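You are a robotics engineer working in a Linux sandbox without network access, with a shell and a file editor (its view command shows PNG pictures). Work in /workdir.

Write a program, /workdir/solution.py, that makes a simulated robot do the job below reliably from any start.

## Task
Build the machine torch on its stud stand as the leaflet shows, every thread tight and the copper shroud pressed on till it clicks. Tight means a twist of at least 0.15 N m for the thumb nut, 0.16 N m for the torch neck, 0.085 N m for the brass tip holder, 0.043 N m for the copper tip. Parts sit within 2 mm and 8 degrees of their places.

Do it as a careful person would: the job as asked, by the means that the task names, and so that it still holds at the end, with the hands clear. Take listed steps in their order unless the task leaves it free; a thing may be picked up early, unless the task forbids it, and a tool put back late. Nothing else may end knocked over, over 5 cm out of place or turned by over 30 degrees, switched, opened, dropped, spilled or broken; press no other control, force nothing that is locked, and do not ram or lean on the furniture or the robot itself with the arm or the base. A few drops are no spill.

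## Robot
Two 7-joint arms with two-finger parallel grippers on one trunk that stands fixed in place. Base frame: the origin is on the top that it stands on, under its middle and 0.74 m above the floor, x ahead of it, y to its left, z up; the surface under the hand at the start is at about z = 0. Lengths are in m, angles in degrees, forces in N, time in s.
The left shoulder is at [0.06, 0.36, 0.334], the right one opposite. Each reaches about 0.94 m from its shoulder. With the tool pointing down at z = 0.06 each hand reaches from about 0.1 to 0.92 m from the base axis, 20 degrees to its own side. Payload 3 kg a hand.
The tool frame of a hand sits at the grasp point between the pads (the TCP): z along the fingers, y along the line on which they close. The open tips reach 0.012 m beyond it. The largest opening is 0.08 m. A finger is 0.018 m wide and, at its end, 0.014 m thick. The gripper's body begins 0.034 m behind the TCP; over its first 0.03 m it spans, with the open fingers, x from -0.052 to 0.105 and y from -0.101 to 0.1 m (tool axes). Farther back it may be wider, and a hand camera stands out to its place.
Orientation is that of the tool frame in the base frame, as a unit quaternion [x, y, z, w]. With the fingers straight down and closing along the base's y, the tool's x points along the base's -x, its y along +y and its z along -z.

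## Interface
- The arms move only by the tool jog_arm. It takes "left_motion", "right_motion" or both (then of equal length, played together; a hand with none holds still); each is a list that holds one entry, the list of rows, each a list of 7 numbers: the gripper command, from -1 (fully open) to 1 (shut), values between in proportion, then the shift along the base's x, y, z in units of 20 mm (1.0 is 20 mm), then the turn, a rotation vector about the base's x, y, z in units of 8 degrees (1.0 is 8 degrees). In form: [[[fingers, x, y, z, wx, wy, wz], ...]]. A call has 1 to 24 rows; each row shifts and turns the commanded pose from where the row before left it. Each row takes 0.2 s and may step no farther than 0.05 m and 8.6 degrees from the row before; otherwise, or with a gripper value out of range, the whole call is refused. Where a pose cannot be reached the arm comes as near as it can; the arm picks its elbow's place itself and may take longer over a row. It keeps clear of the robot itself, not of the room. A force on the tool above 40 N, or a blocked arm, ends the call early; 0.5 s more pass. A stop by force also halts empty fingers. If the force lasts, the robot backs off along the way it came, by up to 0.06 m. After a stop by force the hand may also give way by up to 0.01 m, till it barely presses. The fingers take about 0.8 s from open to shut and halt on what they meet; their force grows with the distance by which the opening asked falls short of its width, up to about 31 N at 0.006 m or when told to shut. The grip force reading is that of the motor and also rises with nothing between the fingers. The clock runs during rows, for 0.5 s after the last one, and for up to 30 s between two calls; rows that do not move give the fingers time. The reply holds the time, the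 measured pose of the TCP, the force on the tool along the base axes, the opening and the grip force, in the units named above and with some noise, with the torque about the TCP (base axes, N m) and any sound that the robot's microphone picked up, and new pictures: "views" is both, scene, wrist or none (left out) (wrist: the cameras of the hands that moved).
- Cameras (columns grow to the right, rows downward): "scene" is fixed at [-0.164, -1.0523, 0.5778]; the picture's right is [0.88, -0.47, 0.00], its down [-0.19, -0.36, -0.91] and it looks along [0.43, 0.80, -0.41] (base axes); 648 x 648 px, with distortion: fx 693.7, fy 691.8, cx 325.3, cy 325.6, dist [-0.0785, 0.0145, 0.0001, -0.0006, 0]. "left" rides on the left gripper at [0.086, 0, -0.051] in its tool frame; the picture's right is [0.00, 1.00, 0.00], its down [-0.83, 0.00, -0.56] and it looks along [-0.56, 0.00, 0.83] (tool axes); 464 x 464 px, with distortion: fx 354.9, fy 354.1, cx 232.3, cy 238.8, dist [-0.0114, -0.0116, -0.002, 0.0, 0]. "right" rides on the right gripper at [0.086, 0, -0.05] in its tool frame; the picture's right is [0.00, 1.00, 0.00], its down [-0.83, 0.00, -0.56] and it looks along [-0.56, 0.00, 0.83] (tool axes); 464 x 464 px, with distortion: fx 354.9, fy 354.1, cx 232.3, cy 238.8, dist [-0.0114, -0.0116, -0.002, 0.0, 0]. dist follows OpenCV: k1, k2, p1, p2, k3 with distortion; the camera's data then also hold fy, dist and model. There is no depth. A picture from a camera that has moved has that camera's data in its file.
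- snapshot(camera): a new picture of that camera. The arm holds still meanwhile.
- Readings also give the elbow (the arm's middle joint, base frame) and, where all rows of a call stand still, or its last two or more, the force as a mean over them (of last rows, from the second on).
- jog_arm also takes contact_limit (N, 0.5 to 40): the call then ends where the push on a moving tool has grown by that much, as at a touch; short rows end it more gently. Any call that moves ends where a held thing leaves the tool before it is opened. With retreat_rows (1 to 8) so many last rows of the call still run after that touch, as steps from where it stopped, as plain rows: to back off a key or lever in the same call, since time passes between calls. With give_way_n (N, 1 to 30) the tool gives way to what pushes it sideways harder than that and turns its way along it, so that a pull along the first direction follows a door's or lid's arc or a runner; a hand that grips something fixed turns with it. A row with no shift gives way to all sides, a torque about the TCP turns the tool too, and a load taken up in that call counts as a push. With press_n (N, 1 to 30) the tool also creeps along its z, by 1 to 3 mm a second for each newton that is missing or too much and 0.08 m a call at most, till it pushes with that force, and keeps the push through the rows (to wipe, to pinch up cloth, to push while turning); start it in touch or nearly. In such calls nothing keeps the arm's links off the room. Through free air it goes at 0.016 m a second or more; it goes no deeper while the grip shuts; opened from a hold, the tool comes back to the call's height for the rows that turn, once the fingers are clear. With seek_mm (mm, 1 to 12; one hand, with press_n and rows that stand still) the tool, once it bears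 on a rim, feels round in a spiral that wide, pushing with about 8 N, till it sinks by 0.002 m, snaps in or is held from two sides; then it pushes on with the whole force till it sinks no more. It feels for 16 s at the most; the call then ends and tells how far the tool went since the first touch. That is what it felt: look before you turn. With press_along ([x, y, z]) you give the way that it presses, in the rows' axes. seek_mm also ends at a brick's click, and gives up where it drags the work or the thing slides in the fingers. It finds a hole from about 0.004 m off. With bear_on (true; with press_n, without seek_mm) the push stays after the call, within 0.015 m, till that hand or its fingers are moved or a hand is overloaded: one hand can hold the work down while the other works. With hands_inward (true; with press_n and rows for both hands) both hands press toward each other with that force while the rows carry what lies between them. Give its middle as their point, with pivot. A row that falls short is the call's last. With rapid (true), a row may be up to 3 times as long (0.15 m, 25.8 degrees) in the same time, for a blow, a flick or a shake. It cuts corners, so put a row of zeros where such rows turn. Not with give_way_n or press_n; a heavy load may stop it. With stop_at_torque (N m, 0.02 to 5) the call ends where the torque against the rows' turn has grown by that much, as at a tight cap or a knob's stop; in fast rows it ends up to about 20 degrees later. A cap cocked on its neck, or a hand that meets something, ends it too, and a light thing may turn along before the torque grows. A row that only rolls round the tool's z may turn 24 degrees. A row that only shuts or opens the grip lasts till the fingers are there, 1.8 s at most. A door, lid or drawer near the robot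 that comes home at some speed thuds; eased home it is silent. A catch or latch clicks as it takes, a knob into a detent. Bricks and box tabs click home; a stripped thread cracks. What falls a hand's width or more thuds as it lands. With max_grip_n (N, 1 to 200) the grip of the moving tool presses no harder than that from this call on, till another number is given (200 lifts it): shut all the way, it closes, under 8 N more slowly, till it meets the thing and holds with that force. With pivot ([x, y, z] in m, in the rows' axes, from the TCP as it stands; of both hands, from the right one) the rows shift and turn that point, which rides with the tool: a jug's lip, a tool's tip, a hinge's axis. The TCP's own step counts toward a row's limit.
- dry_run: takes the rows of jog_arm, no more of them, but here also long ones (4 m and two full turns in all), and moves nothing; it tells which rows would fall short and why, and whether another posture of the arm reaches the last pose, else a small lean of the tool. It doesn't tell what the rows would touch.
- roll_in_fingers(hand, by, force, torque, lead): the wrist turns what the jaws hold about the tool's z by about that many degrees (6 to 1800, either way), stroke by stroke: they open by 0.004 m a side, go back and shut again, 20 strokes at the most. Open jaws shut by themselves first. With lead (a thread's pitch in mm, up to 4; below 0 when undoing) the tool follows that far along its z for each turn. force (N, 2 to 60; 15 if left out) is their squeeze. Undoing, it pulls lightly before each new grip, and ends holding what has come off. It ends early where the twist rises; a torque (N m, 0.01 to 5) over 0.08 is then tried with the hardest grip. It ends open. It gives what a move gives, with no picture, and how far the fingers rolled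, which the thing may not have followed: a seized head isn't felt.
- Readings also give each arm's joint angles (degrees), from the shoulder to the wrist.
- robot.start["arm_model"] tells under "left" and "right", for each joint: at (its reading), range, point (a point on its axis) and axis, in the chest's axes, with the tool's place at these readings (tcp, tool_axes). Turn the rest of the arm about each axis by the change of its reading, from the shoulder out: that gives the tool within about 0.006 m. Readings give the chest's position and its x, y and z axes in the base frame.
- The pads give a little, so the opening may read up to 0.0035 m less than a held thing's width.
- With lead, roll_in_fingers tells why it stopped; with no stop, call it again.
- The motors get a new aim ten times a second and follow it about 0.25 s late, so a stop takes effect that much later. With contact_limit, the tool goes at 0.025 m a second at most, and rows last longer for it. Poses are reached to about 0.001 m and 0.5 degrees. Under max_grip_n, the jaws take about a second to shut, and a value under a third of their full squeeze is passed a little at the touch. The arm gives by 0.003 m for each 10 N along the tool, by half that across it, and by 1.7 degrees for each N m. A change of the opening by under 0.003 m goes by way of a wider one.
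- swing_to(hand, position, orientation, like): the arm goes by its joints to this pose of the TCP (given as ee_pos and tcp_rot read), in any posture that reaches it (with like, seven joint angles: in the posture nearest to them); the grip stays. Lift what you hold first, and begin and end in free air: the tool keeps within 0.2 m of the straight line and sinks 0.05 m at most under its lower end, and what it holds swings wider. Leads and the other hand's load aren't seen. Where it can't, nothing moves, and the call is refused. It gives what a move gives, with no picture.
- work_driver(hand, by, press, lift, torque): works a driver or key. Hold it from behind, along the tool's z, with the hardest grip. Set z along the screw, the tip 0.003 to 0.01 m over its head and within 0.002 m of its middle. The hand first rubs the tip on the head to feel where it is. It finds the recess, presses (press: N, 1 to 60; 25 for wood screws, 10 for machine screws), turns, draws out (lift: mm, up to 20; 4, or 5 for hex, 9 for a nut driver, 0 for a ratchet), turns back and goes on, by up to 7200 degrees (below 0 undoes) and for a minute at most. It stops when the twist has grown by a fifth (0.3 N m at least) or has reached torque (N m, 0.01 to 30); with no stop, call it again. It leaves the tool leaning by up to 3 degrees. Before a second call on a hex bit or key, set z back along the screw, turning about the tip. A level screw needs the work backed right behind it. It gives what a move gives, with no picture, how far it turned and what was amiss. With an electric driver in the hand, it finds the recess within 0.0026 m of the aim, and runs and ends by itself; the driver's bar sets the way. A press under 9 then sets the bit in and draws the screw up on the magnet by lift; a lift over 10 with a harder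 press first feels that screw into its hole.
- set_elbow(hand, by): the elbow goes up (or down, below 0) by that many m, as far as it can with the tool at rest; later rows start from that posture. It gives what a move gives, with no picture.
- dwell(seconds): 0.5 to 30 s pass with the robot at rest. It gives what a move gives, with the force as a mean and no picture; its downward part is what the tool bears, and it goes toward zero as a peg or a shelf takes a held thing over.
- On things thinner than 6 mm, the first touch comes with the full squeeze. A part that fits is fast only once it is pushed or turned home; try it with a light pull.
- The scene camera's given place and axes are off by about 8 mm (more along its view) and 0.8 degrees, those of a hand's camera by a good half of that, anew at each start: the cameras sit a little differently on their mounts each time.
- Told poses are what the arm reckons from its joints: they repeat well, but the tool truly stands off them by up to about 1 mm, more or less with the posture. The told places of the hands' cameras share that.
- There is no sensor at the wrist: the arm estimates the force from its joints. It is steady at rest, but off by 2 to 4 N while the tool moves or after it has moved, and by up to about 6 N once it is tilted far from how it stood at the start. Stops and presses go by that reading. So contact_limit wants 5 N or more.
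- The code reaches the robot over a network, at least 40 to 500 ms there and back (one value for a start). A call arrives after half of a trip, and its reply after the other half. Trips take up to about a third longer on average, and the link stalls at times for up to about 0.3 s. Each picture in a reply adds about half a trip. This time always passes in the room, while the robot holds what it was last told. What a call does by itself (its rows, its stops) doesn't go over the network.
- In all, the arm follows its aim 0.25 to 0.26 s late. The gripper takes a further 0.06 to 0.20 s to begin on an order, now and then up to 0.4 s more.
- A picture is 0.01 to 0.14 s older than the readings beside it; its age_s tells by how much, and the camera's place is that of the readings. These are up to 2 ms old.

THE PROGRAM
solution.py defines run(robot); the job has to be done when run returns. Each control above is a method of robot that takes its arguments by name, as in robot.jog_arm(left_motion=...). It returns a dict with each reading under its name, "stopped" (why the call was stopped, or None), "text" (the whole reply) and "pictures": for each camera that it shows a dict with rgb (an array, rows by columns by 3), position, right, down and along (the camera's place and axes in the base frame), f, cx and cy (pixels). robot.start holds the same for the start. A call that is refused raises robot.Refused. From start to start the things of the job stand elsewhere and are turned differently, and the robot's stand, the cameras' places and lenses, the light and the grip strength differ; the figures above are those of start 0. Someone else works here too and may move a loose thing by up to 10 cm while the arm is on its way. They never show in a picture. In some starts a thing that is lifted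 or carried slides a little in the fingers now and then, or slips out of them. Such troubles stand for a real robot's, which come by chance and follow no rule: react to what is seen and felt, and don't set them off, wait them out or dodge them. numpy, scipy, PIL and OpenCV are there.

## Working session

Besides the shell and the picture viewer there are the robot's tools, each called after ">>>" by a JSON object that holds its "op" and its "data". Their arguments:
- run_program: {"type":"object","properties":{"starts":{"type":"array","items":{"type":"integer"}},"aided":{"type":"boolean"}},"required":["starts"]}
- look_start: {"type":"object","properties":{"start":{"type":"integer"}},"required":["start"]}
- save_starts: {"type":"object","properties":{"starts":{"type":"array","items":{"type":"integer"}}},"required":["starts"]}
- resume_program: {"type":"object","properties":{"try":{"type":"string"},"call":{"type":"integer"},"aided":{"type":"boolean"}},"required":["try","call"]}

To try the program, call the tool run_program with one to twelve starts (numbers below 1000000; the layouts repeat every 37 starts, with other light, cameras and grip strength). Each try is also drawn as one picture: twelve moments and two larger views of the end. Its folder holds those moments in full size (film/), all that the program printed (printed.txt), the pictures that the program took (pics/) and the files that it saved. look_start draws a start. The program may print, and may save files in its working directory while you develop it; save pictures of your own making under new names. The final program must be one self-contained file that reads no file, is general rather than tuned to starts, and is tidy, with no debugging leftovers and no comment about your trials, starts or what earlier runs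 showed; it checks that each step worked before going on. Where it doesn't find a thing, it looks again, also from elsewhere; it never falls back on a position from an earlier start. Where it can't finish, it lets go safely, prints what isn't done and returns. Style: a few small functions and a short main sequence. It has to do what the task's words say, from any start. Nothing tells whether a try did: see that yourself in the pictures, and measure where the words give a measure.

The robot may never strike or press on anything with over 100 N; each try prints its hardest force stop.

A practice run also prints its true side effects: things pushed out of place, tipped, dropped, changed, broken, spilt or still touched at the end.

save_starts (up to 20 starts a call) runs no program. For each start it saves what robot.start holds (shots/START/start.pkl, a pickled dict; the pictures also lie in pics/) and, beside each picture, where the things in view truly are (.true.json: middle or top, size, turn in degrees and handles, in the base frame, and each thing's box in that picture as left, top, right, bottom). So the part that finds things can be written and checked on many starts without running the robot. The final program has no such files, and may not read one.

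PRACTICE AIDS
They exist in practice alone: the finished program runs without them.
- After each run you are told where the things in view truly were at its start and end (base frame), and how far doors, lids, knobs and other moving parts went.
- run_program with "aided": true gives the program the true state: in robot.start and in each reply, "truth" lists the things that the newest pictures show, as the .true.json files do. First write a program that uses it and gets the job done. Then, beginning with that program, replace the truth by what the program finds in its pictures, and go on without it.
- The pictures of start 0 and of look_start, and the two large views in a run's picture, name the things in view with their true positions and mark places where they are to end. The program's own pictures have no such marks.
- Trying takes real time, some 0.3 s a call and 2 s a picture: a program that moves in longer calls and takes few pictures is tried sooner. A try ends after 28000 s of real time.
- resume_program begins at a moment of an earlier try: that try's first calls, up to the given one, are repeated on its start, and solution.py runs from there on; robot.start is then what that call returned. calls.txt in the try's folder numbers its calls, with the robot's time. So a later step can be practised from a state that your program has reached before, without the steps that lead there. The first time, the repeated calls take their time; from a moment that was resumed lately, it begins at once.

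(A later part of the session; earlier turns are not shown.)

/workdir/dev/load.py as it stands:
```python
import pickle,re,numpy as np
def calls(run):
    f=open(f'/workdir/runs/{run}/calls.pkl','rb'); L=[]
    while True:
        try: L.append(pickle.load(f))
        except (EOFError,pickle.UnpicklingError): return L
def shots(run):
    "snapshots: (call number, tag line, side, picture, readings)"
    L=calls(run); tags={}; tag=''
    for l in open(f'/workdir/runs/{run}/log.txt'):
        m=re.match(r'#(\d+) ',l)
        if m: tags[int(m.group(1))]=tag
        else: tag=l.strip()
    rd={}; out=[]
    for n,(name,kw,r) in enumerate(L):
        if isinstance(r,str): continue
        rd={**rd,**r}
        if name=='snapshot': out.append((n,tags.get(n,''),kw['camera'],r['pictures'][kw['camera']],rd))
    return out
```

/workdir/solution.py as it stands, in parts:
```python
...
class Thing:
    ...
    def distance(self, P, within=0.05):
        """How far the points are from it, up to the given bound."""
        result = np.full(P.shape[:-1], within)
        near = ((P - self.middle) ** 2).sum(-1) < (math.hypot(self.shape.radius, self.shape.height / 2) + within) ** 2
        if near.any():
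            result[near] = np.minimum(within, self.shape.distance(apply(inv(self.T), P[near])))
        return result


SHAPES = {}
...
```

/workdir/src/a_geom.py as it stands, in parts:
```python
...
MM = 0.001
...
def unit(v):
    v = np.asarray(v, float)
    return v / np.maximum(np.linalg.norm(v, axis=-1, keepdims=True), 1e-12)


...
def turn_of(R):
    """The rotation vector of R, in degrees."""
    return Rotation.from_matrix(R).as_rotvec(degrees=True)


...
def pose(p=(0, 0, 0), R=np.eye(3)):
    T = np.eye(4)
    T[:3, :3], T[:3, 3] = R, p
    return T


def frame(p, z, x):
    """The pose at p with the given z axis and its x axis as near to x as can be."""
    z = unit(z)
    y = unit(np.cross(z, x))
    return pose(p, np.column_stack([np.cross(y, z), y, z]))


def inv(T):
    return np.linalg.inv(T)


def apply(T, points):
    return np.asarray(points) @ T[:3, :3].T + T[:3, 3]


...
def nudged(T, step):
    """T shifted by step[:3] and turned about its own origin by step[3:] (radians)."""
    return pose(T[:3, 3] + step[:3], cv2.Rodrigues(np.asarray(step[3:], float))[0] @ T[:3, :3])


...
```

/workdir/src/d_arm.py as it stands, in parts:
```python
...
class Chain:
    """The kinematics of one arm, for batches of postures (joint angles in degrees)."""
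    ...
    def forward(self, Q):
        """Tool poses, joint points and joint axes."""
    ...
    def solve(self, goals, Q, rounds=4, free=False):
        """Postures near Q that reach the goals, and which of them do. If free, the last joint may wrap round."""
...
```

View /tmp/a.png

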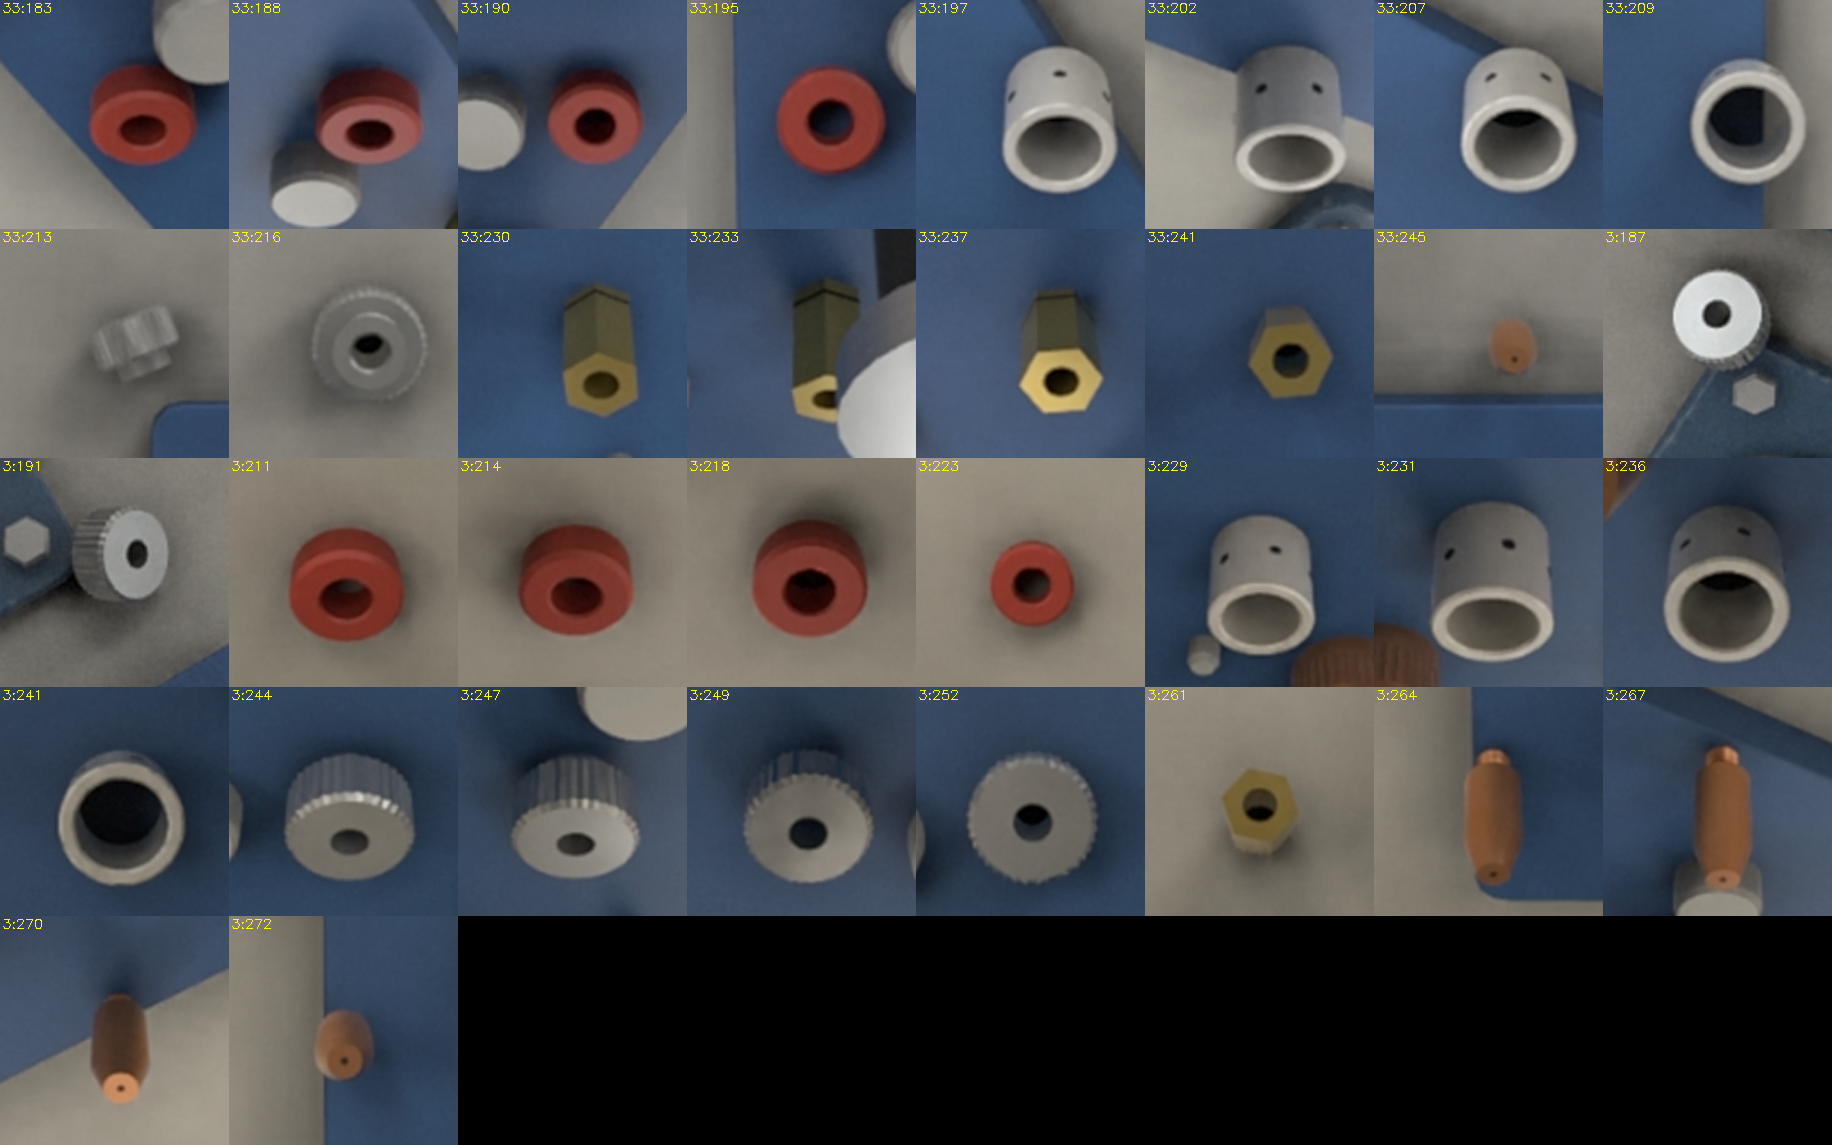

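View /tmp/b.png

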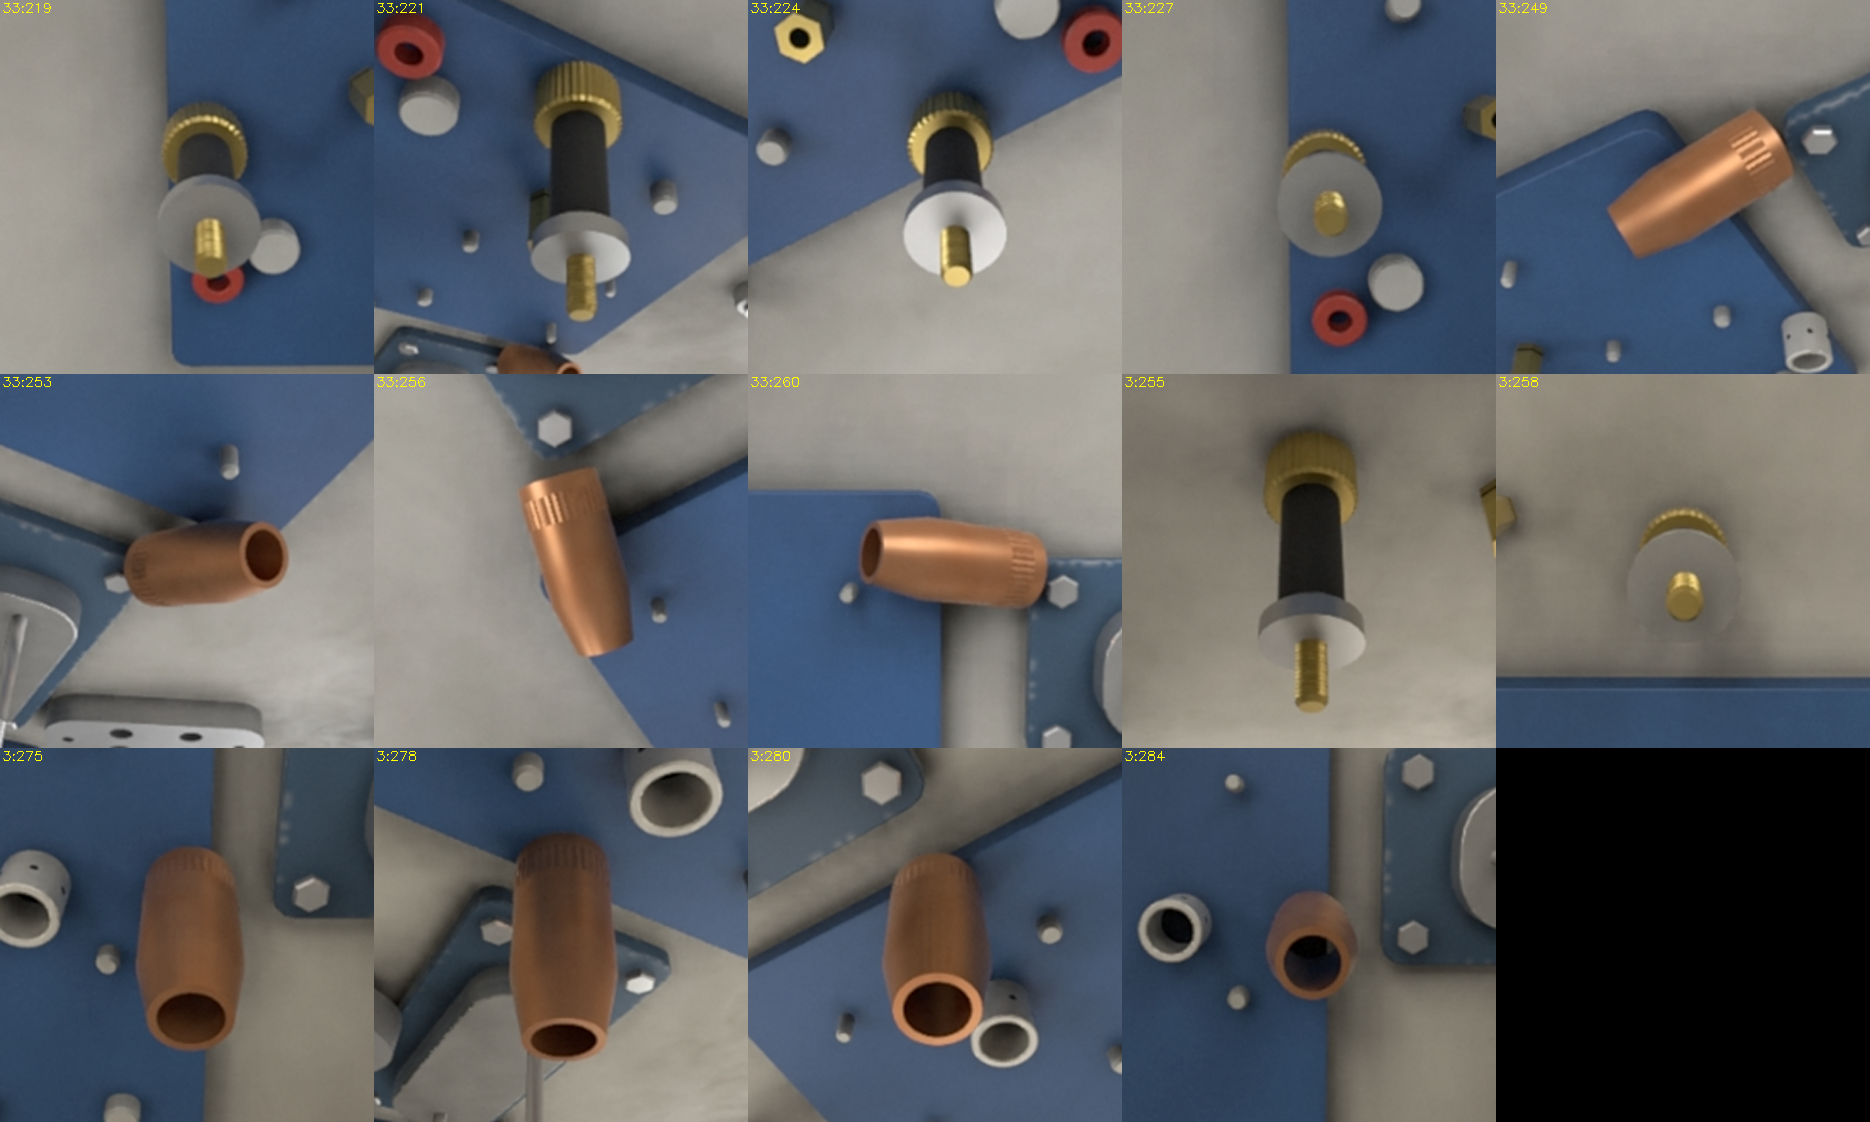

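View /tmp/c.png

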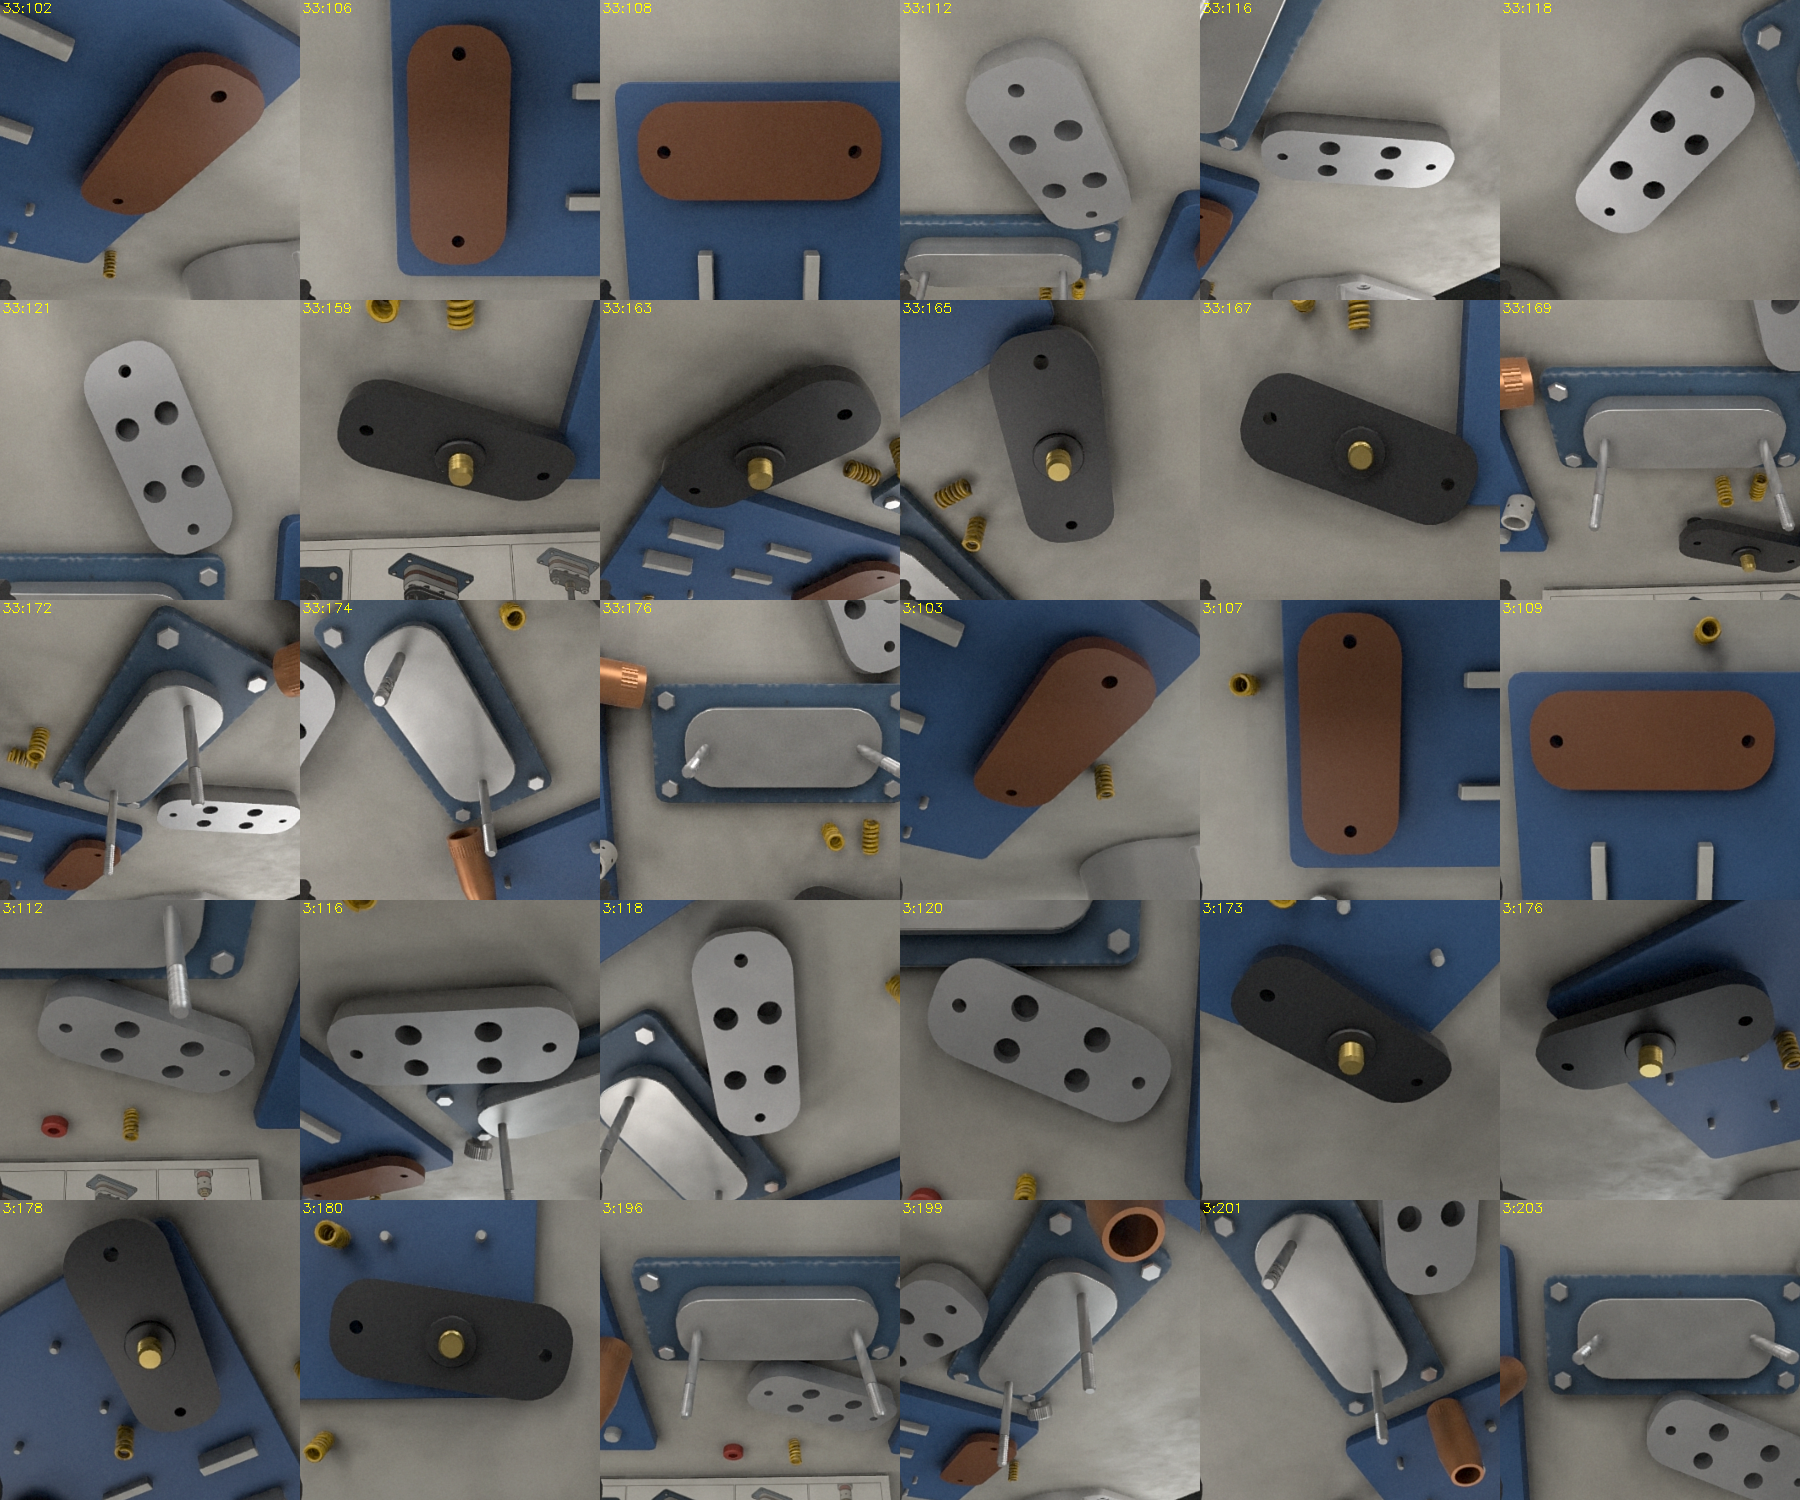

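```bash
cd /workdir; cat > /tmp/cal.py <<'E'
import sys,time,itertools; sys.path.insert(0,'/workdir/dev')
from load import *
exec(open('src/a_geom.py').read())
np.set_printoptions(precision=3,suppress=True,linewidth=200)
def told(p): return frame(p['position'],p['along'],p['right'])
def Kof(p): return np.array([[p['f'],0,p['cx']],[0,p['fy'],p['cy']],[0,0,1]])
for run in ('006_start33','006_start3'):
  S=shots(run)
  for side in ('left','right'):
    V=[s for s in S if s[1].startswith('CAL') and s[2]==side]
    X=[inv(pose(s[4][side+'_ee_pos'],Rotation.from_quat(s[4][side+'_tcp_rot']).as_matrix()))@told(s[3]) for s in S if s[2]==side]
    print(run,side,len(V),'cam in tool',np.mean([x[:3,3] for x in X],0)*1000,np.std([x[:3,3] for x in X],0)*1000,np.mean([x[:3,2] for x in X],0))
    sift=cv2.SIFT_create(contrastThreshold=0.02,enable_precise_upscale=True); F=[]
    for s in V:
        p=s[3]; g=cv2.cvtColor(p['rgb'],cv2.COLOR_RGB2GRAY); k,d=sift.detectAndCompute(g,None)
        xy=cv2.undistortPoints(np.array([a.pt for a in k])[:,None],Kof(p),np.array(p['dist'],float))[:,0]
        F.append((np.c_[xy,np.ones(len(xy))],d,told(p)))
    M=[]
    for i,j in itertools.combinations(range(len(V)),2):
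        m=[(a.queryIdx,a.trainIdx) for a,b in cv2.BFMatcher().knnMatch(F[i][1],F[j][1],k=2) if a.distance<0.75*b.distance]
        m=np.array(m)
        if len(m)<15: continue
        a,b=F[i][0][m[:,0]],F[j][0][m[:,1]]
        H,ok=cv2.findHomography(a[:,:2],b[:,:2],cv2.RANSAC,1/355); ok=ok[:,0]>0
        if ok.sum()>15: M.append((i,j,a[ok],b[ok]))
    print([len(m[2]) for m in M])
    def res(x,M,per=False):
        D=nudged(np.eye(4),x[:6]); C=[f[2]@D for f in F]
        if per: C=[c@nudged(np.eye(4),x[9+6*i:15+6*i]) for i,c in enumerate(C)]
        out=[]
        for i,j,a,b in M:
            r=a@C[i][:3,:3].T; o=C[i][:3,3]; t=(1-o@x[6:9])/(r@x[6:9]); P=apply(inv(C[j]),o+r*t[:,None])
            out.append((P[:,:2]/P[:,2:]-b[:,:2]).ravel()*355)
        if per: out.append((x[9:].reshape(-1,6)/[5e-4,5e-4,5e-4,1e-3,1e-3,1e-3]).ravel()*2)
        return np.concatenate(out)
    x0=np.r_[np.zeros(6),np.array([0.89,0,-0.45])/0.46]
    t=time.time(); r=least_squares(res,x0,args=(M,),loss='soft_l1',x_scale='jac'); x=r.x
    print('  mount',x[:3]*1000,np.degrees(x[3:6]),'plane',unit(x[6:]),1/np.linalg.norm(x[6:]),'rms',np.sqrt((r.fun**2).mean()),time.time()-t)
    for drop in range(0,len(V),2):
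        y=least_squares(res,x,args=([m for m in M if drop not in m[:2]],),loss='soft_l1',x_scale='jac').x; print('     drop',drop,y[:3]*1000,np.degrees(y[3:6]))
    r=least_squares(res,np.r_[x,np.zeros(6*len(V))],args=(M,True),x_scale='jac',max_nfev=8); y=r.x
    print('  per  ',y[:3]*1000,np.degrees(y[3:6]),'rms',np.sqrt((r.fun**2).mean())); e=y[9:].reshape(-1,6); print('   view err',e[:,:3].std(0)*1000,np.degrees(e[:,3:].std(0)))
    pickle.dump(y[:6],open(f'/tmp/mount_{run}_{side}.pkl','wb'))
E
python3 /tmp/cal.py
```

```text
006_start33 left 8 cam in tool [ 86.292   0.008 -49.848] [0.426 0.432 0.301] [-0.563  0.001  0.827]
[194, 191, 162, 146, 159, 92, 117, 211, 155, 135, 177, 125, 108, 140, 144, 177, 111, 98, 78, 114, 203, 67, 112, 62, 194, 85, 83, 51]
  mount [ -4.701  -1.614 -98.458] [-0.202 -0.276  0.155] plane [ 0.865  0.054 -0.499] 0.46725138207396744 rms 0.41491680063778646 0.10442209243774414
     drop 0 [ -4.369  -1.47  -70.797] [-0.196 -0.272  0.194]
     drop 2 [  -4.775   -1.718 -108.567] [-0.211 -0.283  0.17 ]
     drop 4 [ -4.325  -1.484 -73.348] [-0.191 -0.287  0.251]
     drop 6 [ -4.43   -1.481 -67.242] [-0.211 -0.259 -0.039]
  per   [-3.525 -1.168 15.791] [-0.221 -0.233  0.075] rms 0.3299305108253991
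   view err [0.103 0.103 0.169] [0.015 0.011 0.015]
006_start33 right 8 cam in tool [ 86.378  -0.036 -50.253] [0.273 0.353 0.225] [-0.563  0.     0.827]
[315, 307, 221, 233, 266, 152, 162, 375, 240, 233, 341, 218, 179, 262, 222, 346, 188, 162, 150, 205, 315, 108, 196, 108, 327, 147, 135, 78]
  mount [ -5.184  -2.109 -61.013] [-0.479 -0.161  0.351] plane [ 0.865  0.049 -0.5  ] 0.464409391583642 rms 0.5682854077066356 0.22164535522460938
     drop 0 [  -5.884   -2.572 -115.881] [-0.499 -0.162  0.411]
     drop 2 [ -4.894  -2.065 -48.924] [-0.485 -0.177  0.444]
     drop 4 [ -5.439  -2.239 -79.519] [-0.479 -0.168  0.351]
     drop 6 [ -5.162  -2.042 -62.328] [-0.459 -0.162  0.58 ]
  per   [ -4.657  -1.825 -10.98 ] [-0.491 -0.13   0.095] rms 0.31534141376610864
   view err [0.115 0.084 0.154] [0.026 0.022 0.05 ]
006_start3 left 8 cam in tool [ 87.164  -0.114 -49.201] [0.465 0.332 0.255] [-0.562 -0.     0.827]
[217, 207, 162, 150, 193, 119, 122, 240, 147, 154, 207, 130, 125, 152, 159, 214, 112, 114, 90, 127, 238, 82, 110, 55, 229, 91, 95, 61]
  mount [-0.136  7.236 -8.73 ] [ 0.24  -0.031  0.478] plane [ 0.866  0.017 -0.5  ] 0.45048552490855 rms 0.38905139776140585 0.07899761199951172
     drop 0 [-0.126  7.063  0.577] [ 0.245 -0.033  0.511]
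     drop 2 [ -0.124   7.286 -11.69 ] [ 0.236 -0.035  0.517]
     drop 4 [ -0.131   7.27  -12.579] [ 0.233 -0.027  0.459]
     drop 6 [-0.165  7.085 -0.629] [ 0.243 -0.033  0.508]
  per   [-0.261  6.884 10.324] [ 0.243 -0.002  0.365] rms 0.319279878242383
   view err [0.115 0.079 0.118] [0.009 0.007 0.009]
006_start3 right 8 cam in tool [ 86.068  -0.081 -50.323] [0.331 0.275 0.184] [-0.562 -0.     0.827]
[321, 313, 217, 222, 262, 159, 164, 349, 248, 230, 314, 195, 182, 247, 198, 301, 179, 156, 143, 203, 298, 121, 169, 118, 317, 149, 130, 78]
  mount [ -0.995  -2.24  -81.148] [0.22  0.107 0.02 ] plane [ 0.866  0.018 -0.499] 0.4542024725492308 rms 0.3889702072833934 0.08080768585205078
     drop 0 [  -1.097   -2.407 -108.413] [0.22  0.115 0.096]
     drop 2 [  -1.177   -2.401 -110.37 ] [ 0.229  0.116 -0.06 ]
     drop 4 [ -1.026  -2.238 -78.291] [0.223 0.114 0.013]
     drop 6 [ -1.068  -2.186 -72.297] [ 0.217  0.117 -0.117]
  per   [ -0.854  -1.999 -54.972] [0.23  0.103 0.062] rms 0.309695165545102
   view err [0.068 0.102 0.164] [0.014 0.013 0.017]
```

```bash
cd /workdir; cat > /tmp/cal2.py <<'E'
import sys,time,itertools; sys.path.insert(0,'/workdir/dev')
from load import *
exec(open('src/a_geom.py').read()+open('src/d_arm.py').read())
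np.set_printoptions(precision=2,suppress=True,linewidth=200)
def told(p): return frame(p['position'],p['along'],p['right'])
for run in ('006_start33','006_start3'):
  S=shots(run); st=calls(run)[0][2]
  for side in ('left','right'):
    V=[s for s in S if s[2]==side]
    C=Chain(st['arm_model'][side],pose(st['chest position'],np.array(st['chest axes']).T))
    T=np.array([pose(s[4][side+'_ee_pos'],Rotation.from_quat(s[4][side+'_tcp_rot']).as_matrix()) for s in V]); c=np.array([told(s[3]) for s in V])
    Q=np.array([s[4][side+'_joint angles'] for s in V]); F=C.forward(Q)[0]
    for nm,A in (('ee',T),('fk',F)):
        d=(c[:,:3,3]-A[:,:3,3]).ravel()
        M=np.concatenate([c[:,:3,:3],np.tile(np.eye(3),(len(V),1,1))],2).reshape(-1,6)
        x=np.linalg.lstsq(M,d,rcond=None)[0]; rot=np.array([turn_of(a[:3,:3].T@b[:3,:3]) for a,b in zip(A,c)])
        print(run,side,nm,x*1000,'res',(d-M@x).reshape(-1,3).std(0)*1000,'rot',rot.mean(0),rot.std(0))
    print('   ee-fk',((T-F)[:,:3,3]*1000).mean(0),((T-F)[:,:3,3]*1000).std(0))
    print([(np.round((inv(t)@b)[:3,3]*1000,1).tolist()) for s,t,b in zip(V,T,c) if s[1]=='FING'][:4])
E
python3 /tmp/cal2.py
```

```text
006_start33 left ee [  0.06 -42.9  -90.14  -0.5    0.23  -0.56] res [0.14 0.19 0.22] rot [-26.83 -26.8   87.02] [0.07 0.07 0.06]
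006_start33 left fk [  0.14 -42.77 -90.3   -0.59   0.11  -0.93] res [0.33 0.3  0.31] rot [-26.81 -26.79  87.05] [0.06 0.06 0.06]
   ee-fk [-0.08 -0.1  -0.17] [0.36 0.32 0.33]
[[86.7, -0.3, -50.0], [86.7, -0.3, -50.0], [86.7, -0.4, -50.0], [86.7, -0.4, -50.0]]
006_start33 right ee [  0.09 -43.02 -90.06  -0.35  -0.12   0.03] res [0.17 0.22 0.15] rot [-26.83 -26.81  87.04] [0.06 0.06 0.08]
006_start33 right fk [  0.07 -43.13 -89.58  -0.35  -0.28   0.46] res [0.44 0.37 0.26] rot [-26.82 -26.81  87.07] [0.07 0.06 0.1 ]
   ee-fk [ 0.06 -0.18 -0.01] [0.34 0.38 0.2 ]
[[86.3, -0.2, -50.3], [86.3, -0.2, -50.3], [86.3, -0.2, -50.3], [86.3, -0.2, -50.3]]
006_start3 left ee [ -0.06 -44.19 -90.31   0.17  -0.47  -0.71] res [0.17 0.15 0.18] rot [-26.79 -26.81  87.11] [0.06 0.07 0.06]
006_start3 left fk [ -0.06 -44.36 -90.14   0.12  -0.62  -0.5 ] res [0.32 0.32 0.35] rot [-26.79 -26.81  87.12] [0.05 0.06 0.07]
   ee-fk [-0.07 -0.14 -0.  ] [0.32 0.31 0.31]
[[87.1, -0.3, -49.0], [87.1, -0.3, -49.0], [87.1, -0.3, -49.0], [87.2, -0.4, -48.8]]
006_start3 right ee [ -0.09 -42.83 -90.31   0.33  -0.14  -0.29] res [0.15 0.2  0.2 ] rot [-26.81 -26.81  87.1 ] [0.08 0.05 0.07]
006_start3 right fk [ -0.01 -42.8  -90.48   0.17  -0.34  -0.43] res [0.41 0.32 0.33] rot [-26.8  -26.82  87.1 ] [0.07 0.06 0.07]
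   ee-fk [-0.18 -0.18  0.01] [0.34 0.31 0.3 ]
[[86.0, -0.1, -50.4], [85.9, -0.2, -50.4], [86.0, -0.1, -50.3], [86.0, -0.1, -50.4]]
```

```bash
cd /workdir; cat > src/b_shapes.py <<'E'

# ------------------------------------------------------------------ shapes

@dataclass(frozen=True)
class Solid:
    """A prism or cone along z. Its outline is a rounded rectangle (a circle where a = b = 0) or a hexagon."""
    colour: str
    z0: float
    z1: float
    r0: float
    r1: float
    a: float = 0.0
    b: float = 0.0
    x: float = 0.0
    y: float = 0.0
    hexagon: bool = False

    def distance(self, P):
        u, v = np.abs(P[..., 0] - self.x), np.abs(P[..., 1] - self.y)
        if self.hexagon:
            across = np.maximum(u, 0.5 * u + 0.866 * v)
        else:
            across = np.hypot(np.maximum(u - self.a, 0), np.maximum(v - self.b, 0))
        t = np.clip((P[..., 2] - self.z0) / (self.z1 - self.z0), 0, 1)
        side = across - self.r0 - t * (self.r1 - self.r0)
        end = np.maximum(self.z0 - P[..., 2], P[..., 2] - self.z1)
        return np.hypot(np.maximum(side, 0), np.maximum(end, 0)) + np.minimum(np.maximum(side, end), 0)

    def outermost(self, normals, z):
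        """The points of the side, at heights z, that lie farthest along the level normals."""
        r = self.r0 + (z - self.z0) / (self.z1 - self.z0) * (self.r1 - self.r0)
        if self.hexagon:
            corner = (np.floor(np.arctan2(normals[:, 1], normals[:, 0]) / (np.pi / 3)) + 0.5) * np.pi / 3
            normals = np.column_stack([np.cos(corner), np.sin(corner)]) / 0.866
        xy = normals * np.reshape(r, (-1, 1)) + np.sign(normals) * [self.a, self.b] + [self.x, self.y]
        return np.column_stack([xy, np.broadcast_to(z, len(xy))])

    def outline(self, z, step):
        """Evenly spaced points round the side at height z, and the tangents there."""
        turns = (np.arange(181) + 0.5) * np.pi / 90
        corners = self.outermost(np.column_stack([np.cos(turns), np.sin(turns)]), z)
        along = np.r_[0, np.cumsum(np.linalg.norm(np.diff(corners, axis=0), axis=1) + 1e-12)]
        count = max(10, round(along[-1] / step))
        s = (np.arange(count) + 0.5) / count * along[-1]
        here, ahead = (np.column_stack([np.interp(s + d, along, c) for c in corners.T]) for d in (0, 1e-5))
        return here, unit(ahead - here)

    def flanks(self, eye, step):
        """Points and tangents of the two lines along which the side turns away from the eye."""
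        z = self.z0 + (self.z1 - self.z0) * np.linspace(0, 1, 2 * max(1, round((self.z1 - self.z0) / step)) + 1)[1::2]
        turns = (np.arange(180) + 0.5) * np.pi / 90
        normals = np.column_stack([np.cos(turns), np.sin(turns)])
        slope = (self.r0 - self.r1) / (self.z1 - self.z0)
        to_eye = eye - self.outermost(normals, self.z0)
        facing = (to_eye[:, :2] * normals).sum(1) + slope * to_eye[:, 2] > 0
        rims = normals[facing != np.roll(facing, 1)]
        ends = [self.outermost(rims, height) for height in (self.z0, self.z1)]
        return self.outermost(np.repeat(rims, len(z), 0), np.tile(z, len(rims))), np.repeat(unit(ends[1] - ends[0]), len(z), 0)


def rod(colour, z0, z1, d0, d1=None, x=0, y=0, hexagon=False):
    return Solid(colour, *(v * MM for v in (z0, z1, d0 / 2, (d1 or d0) / 2, 0, 0, x, y)), hexagon)


def slab(colour, z0, z1, length, width, r, x=0, y=0):
    return Solid(colour, *(v * MM for v in (z0, z1, r, r, length / 2 - r, width / 2 - r, x, y)))


def hole(z, d, x=0, y=0):
    """The mouth of a hole in a level face."""
    return rod("", z, z + 1, d, x=x, y=y)


class Shape:
    """Solids and hole mouths, with sample points on their edges and faces."""

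    def __init__(self, solids, holes=()):
        self.solids, self.holes = solids, holes
        self.height = max(s.z1 for s in solids)
        self.radius = max(math.hypot(abs(s.x) + s.a, abs(s.y) + s.b) + max(s.r0, s.r1) for s in solids)
        self.step = max(2 * MM, self.radius / 20, self.height / 28)
        levels = [(s, z, r) for s in solids for z, r in ((s.z0, s.r0), (s.z1, s.r1))]
        keys = [(s.x, s.y, s.a, s.colour, z, r) for s, z, r in levels]
        lines = [s.outline(z, self.step) for (s, z, _), key in zip(levels, keys) if keys.count(key) == 1]
        lines += [h.outline(h.z0, min(self.step, 1.6 * MM)) for h in holes]
        self.edges, self.tangents = (np.vstack(part) for part in zip(*lines))
        faces = [(self.face_points(s), s.colour) for s in solids]
        self.skin = np.vstack([points for points, _ in faces])
        self.colours = np.array([colour for points, colour in faces for _ in points])

    def face_points(self, s):
        step = 1.6 * self.step
        heights = np.linspace(s.z0, s.z1, 2 * max(1, round((s.z1 - s.z0) / step)) + 1)[1::2]
        points = [s.outline(z, step)[0] for z in heights]
        for z, r in ((s.z0, s.r0), (s.z1, s.r1)):
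            for inset in np.arange(1.3 * MM, min(r + s.b, r + s.a), step):
                inner = max(r - inset, 0.5 * MM)
                less = inset - (r - inner)
                points.append(replace(s, r0=inner, r1=inner, a=max(s.a - less, 0), b=max(s.b - less, 0)).outline(z, step)[0])
        points = np.vstack(points)
        covers = [other for other in self.solids if other is not s] + [replace(h, z0=h.z0 - MM) for h in self.holes]
        return points[np.all([c.distance(points) > 0.5 * MM for c in covers] + [np.ones(len(points))], axis=0)]

    def distance(self, P):
        return np.min([s.distance(P) for s in self.solids], axis=0)

    def hides(self, points, eye):
        """Which of its own points the shape hides from the eye."""
        depths = np.array([0.8, 2, 4, 6.5, 10, 14, 19, 25, 32, 40, 52])[:, None, None] * MM
        return (self.distance(points + depths * unit(eye - points)) < -0.12 * MM).any(0)

    def seen_from(self, eye):
        """The edge points with their tangents, and the face points with their colours, that the eye sees."""
        lines = [(self.edges, self.tangents)] + [s.flanks(eye, self.step) for s in self.solids]
        edges, tangents = (np.vstack(part) for part in zip(*lines))
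        shown = ~self.hides(np.vstack([edges, self.skin]), eye)
        a, b = shown[:len(edges)], shown[len(edges):]
        return edges[a], tangents[a], self.skin[b], self.colours[b]


@dataclass(eq=False)
class Thing:
    kind: str
    T: np.ndarray
    score: float = 0.0

    @property
    def shape(self):
        return SHAPES[self.kind]

    @property
    def axis(self):
        return self.T[:3, 2]

    @property
    def middle(self):
        return self.at(self.shape.height / 2)

    def at(self, z, x=0.0, y=0.0):
        return apply(self.T, [x, y, z])

    def distance(self, P, within=0.05):
        """How far the points are from it, up to the given bound."""
        result = np.full(P.shape[:-1], within)
        local = apply(inv(self.T), P)
        near = ((np.abs(local[..., :2]).max(-1) < self.shape.radius + within)
                & (local[..., 2] < self.shape.height + within))
        if near.any():
            result[near] = np.minimum(within, self.shape.distance(local[near]))
        return result

E
cat > src/c_vision.py <<'E'

# ------------------------------------------------------------------ pictures

def sample(image, xy):
    """The image's values at the points (any leading shape), interpolated."""
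    flat = np.asarray(xy, np.float32).reshape(-1, 2)
    grid = np.resize(flat, (math.ceil(max(len(flat), 1) / 1000), 1000, 2))
    values = cv2.remap(image, grid, None, cv2.INTER_LINEAR, borderMode=cv2.BORDER_REPLICATE)
    return values.reshape(-1, *image.shape[2:])[:len(flat)].reshape(*xy.shape[:-1], *image.shape[2:])


class View:
    """A picture of a hand's camera, with the camera's corrected pose."""

    def __init__(self, picture, mount, white):
        self.told = frame(picture["position"], picture["along"], picture["right"])
        self.T = self.told @ mount
        self.focal, self.centre = np.array([picture["f"], picture["fy"]]), np.array([picture["cx"], picture["cy"]])
        self.dist = np.array(picture["dist"], float)
        self.rgb = cv2.GaussianBlur(picture["rgb"].astype(np.float32) / np.float32(white), (0, 0), 0.7)
        self.size = self.rgb.shape[0]
        r, g, b = cv2.split(np.sqrt(self.rgb + np.float32(0.05)))
        self.tones = cv2.merge([(r + g + b) / 3, 1.2 * (r - g), 1.2 * ((r + g) / 2 - b)])
        self.free = np.ones(self.rgb.shape[:2], np.float32)   # 0 where the robot is in the way

    @property
    def eye(self):
        return self.T[:3, 3]

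    def project(self, P):
        local = (P - self.eye) @ self.T[:3, :3]
        xy = np.clip(local[..., :2] / np.maximum(local[..., 2:], 1e-3), -1.3, 1.3)
        k1, k2, p1, p2, _ = self.dist
        rr = (xy * xy).sum(-1, keepdims=True)
        bent = xy * (1 + rr * (k1 + rr * k2) + 2 * (xy @ [p2, p1])[..., None]) + rr * [p2, p1]
        return bent * self.focal + self.centre

    def rays(self, xy):
        K = np.array([[self.focal[0], 0, self.centre[0]], [0, self.focal[1], self.centre[1]], [0, 0, 1]])
        flat = cv2.undistortPoints(np.asarray(xy, float).reshape(-1, 1, 2), K, self.dist)[:, 0]
        return np.column_stack([flat, np.ones(len(flat))]) @ self.T[:3, :3].T

    def at_height(self, xy, z):
        rays = self.rays(xy)
        return self.eye + rays * (z - self.eye[2]) / np.minimum(rays[:, 2:], -1e-3)

    def shows(self, xy, border=3):
        return (xy.min(-1) > border) & (xy.max(-1) < self.size - 1 - border) & (sample(self.free, xy) > 0.99)

    def pixels_per_metre(self, point):
        return self.focal[0] / max((point - self.eye) @ self.T[:3, 2], 0.01)

    def edges_of(self, thing):
        """The thing's edge points in sight: in the room, in the picture, and their normals there."""
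        edges, tangents, _, _ = thing.shape.seen_from(apply(inv(thing.T), self.eye))
        P = apply(thing.T, edges)
        xy = self.project(P)
        along = unit(self.project(P + 1e-4 * tangents @ thing.T[:3, :3].T) - xy)
        keep = self.shows(xy)
        return P[keep], xy[keep], along[keep] @ [[0, 1], [-1, 0]]

    def find_edges(self, xy, normals, width):
        """For each point, the offset along its normal to the likeliest edge, and how clear that edge is (0 to 1)."""
        offsets = np.arange(-width - 1, width + 1.01, 0.5)
        line = xy[:, None] + offsets[:, None] * normals[:, None]
        aside = (normals @ [[0, 1], [-1, 0]])[:, None]
        profile = sum(sample(self.tones, line + k * aside) for k in (-1, 0, 1)) / 3
        slope = np.linalg.norm(profile[:, 2:] - profile[:, :-2], axis=2)
        left, middle, right = slope[:, :-2], slope[:, 1:-1], slope[:, 2:]
        offsets = offsets[2:-2]
        merit = np.sqrt(middle) * (middle >= left) * (middle >= right) * np.exp(-0.7 * (offsets / width) ** 2)
        best = np.arange(len(xy)), merit.argmax(1)
        l, m, r = left[best], middle[best], right[best]
        between = np.clip(0.25 * (l - r) / np.minimum(l - 2 * m + r, -1e-9), -0.3, 0.3)
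        return offsets[best[1]] + between, (merit[best] > 0) * m * m / (m * m + EDGE * EDGE)


EDGE = 0.018   # the change of tone over a pixel that counts as half an edge


def fit(thing, views, widths=(5, 3, 3, 2, 2, 1.5), spread=(0.02, 20)):
    """The thing moved so that its edges lie on those in the views. spread: how far it may be off (m, degrees)."""
    prior = np.repeat([spread[0], math.radians(spread[1])], 3) ** -2.0 if len(spread) == 2 else np.asarray(spread) ** -2.0
    centre = pose([0, 0, thing.shape.height / 2])
    start = T = thing.T @ centre
    for width in widths:
        H = np.diag(prior)
        g = prior * np.r_[start[:3, 3] - T[:3, 3], np.radians(turn_of(start[:3, :3] @ T[:3, :3].T))]
        for view in views:
            P, xy, normals = view.edges_of(Thing(thing.kind, T @ inv(centre)))
            if len(P) < 5:
                continue
            offsets, clear = view.find_edges(xy, normals, width)
            push = np.column_stack([((view.project(P + 1e-4 * e) - xy) * normals).sum(1) * 1e4 for e in np.eye(3)])
            J = np.hstack([push, np.cross(P - T[:3, 3], push)])
            weights = clear / (1 + (offsets / (0.35 * width)) ** 2)
            H, g = H + J.T @ (weights[:, None] * J), g + J.T @ (weights * offsets)
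        T = nudged(T, np.linalg.solve(H, g))
    return Thing(thing.kind, T @ inv(centre))
E
cat > dev/viz.py <<'E'
def draw(view,things,z=3,box=None,gamma=0.8):
    im=np.clip(view.rgb*0.55,0,1)**gamma*255
    if box is None: box=(0,0,view.size,view.size)
    x0,y0,x1,y1=[int(v) for v in box]
    M=np.array([[z,0,-x0*z+(z-1)/2],[0,z,-y0*z+(z-1)/2]],float)
    im=np.ascontiguousarray(cv2.warpAffine(im,M,(int((x1-x0)*z),int((y1-y0)*z)),flags=cv2.INTER_CUBIC).clip(0,255).astype('uint8')[:,:,::-1])
    for t in things:
        P,xy,n=view.edges_of(t)
        for p in xy@M[:,:2].T+M[:,2]: cv2.circle(im,(int(p[0]*16),int(p[1]*16)),14,(0,255,0),-1,cv2.LINE_AA,4)
    return im
def crop(view,thing,px=300,others=(),half=None):
    c=view.project(thing.middle); h=half or 1.25*math.hypot(thing.shape.radius,thing.shape.height/2)*view.pixels_per_metre(thing.middle)+4
    h=int(h)+1; c=c.astype(int)
    return cv2.resize(draw(view,[thing,*others],px/(2*h),(c[0]-h,c[1]-h,c[0]+h,c[1]+h)),(px,px))
def sheet(T,out,cols=6,labels=None):
    T=list(T)
    if labels:
        for m,l in zip(T,labels): cv2.putText(m,str(l),(2,12),0,0.42,(0,255,255),1)
    cols=min(cols,len(T))
    while len(T)%cols: T.append(T[0]*0)
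    cv2.imwrite(out,np.vstack([np.hstack(T[i:i+cols]) for i in range(0,len(T),cols)]))
E
cat > /tmp/ba.py <<'E'
# full bundle adjustment on all pictures of a run, by epipolar + track residuals
import sys,time,itertools; sys.path.insert(0,'/workdir/dev')
from load import *
exec(''.join(open(f).read() for f in ('src/a_geom.py','src/b_shapes.py','src/c_vision.py','dev/viz.py')))
np.set_printoptions(precision=3,suppress=True,linewidth=200)
S=shots('006_start3')
T=[]
for side in ('left','right'):
    F=[s for s in S if s[1]=='FING' and s[2]==side][:4]
    for s in F:
        v=View(s[3],np.eye(4),120); T.append(draw(v,[],1.5,(0,314,464,464),0.6))
sheet(T,'/tmp/a.png',2)
E
python3 /tmp/ba.py
```

```text
(no output)
```

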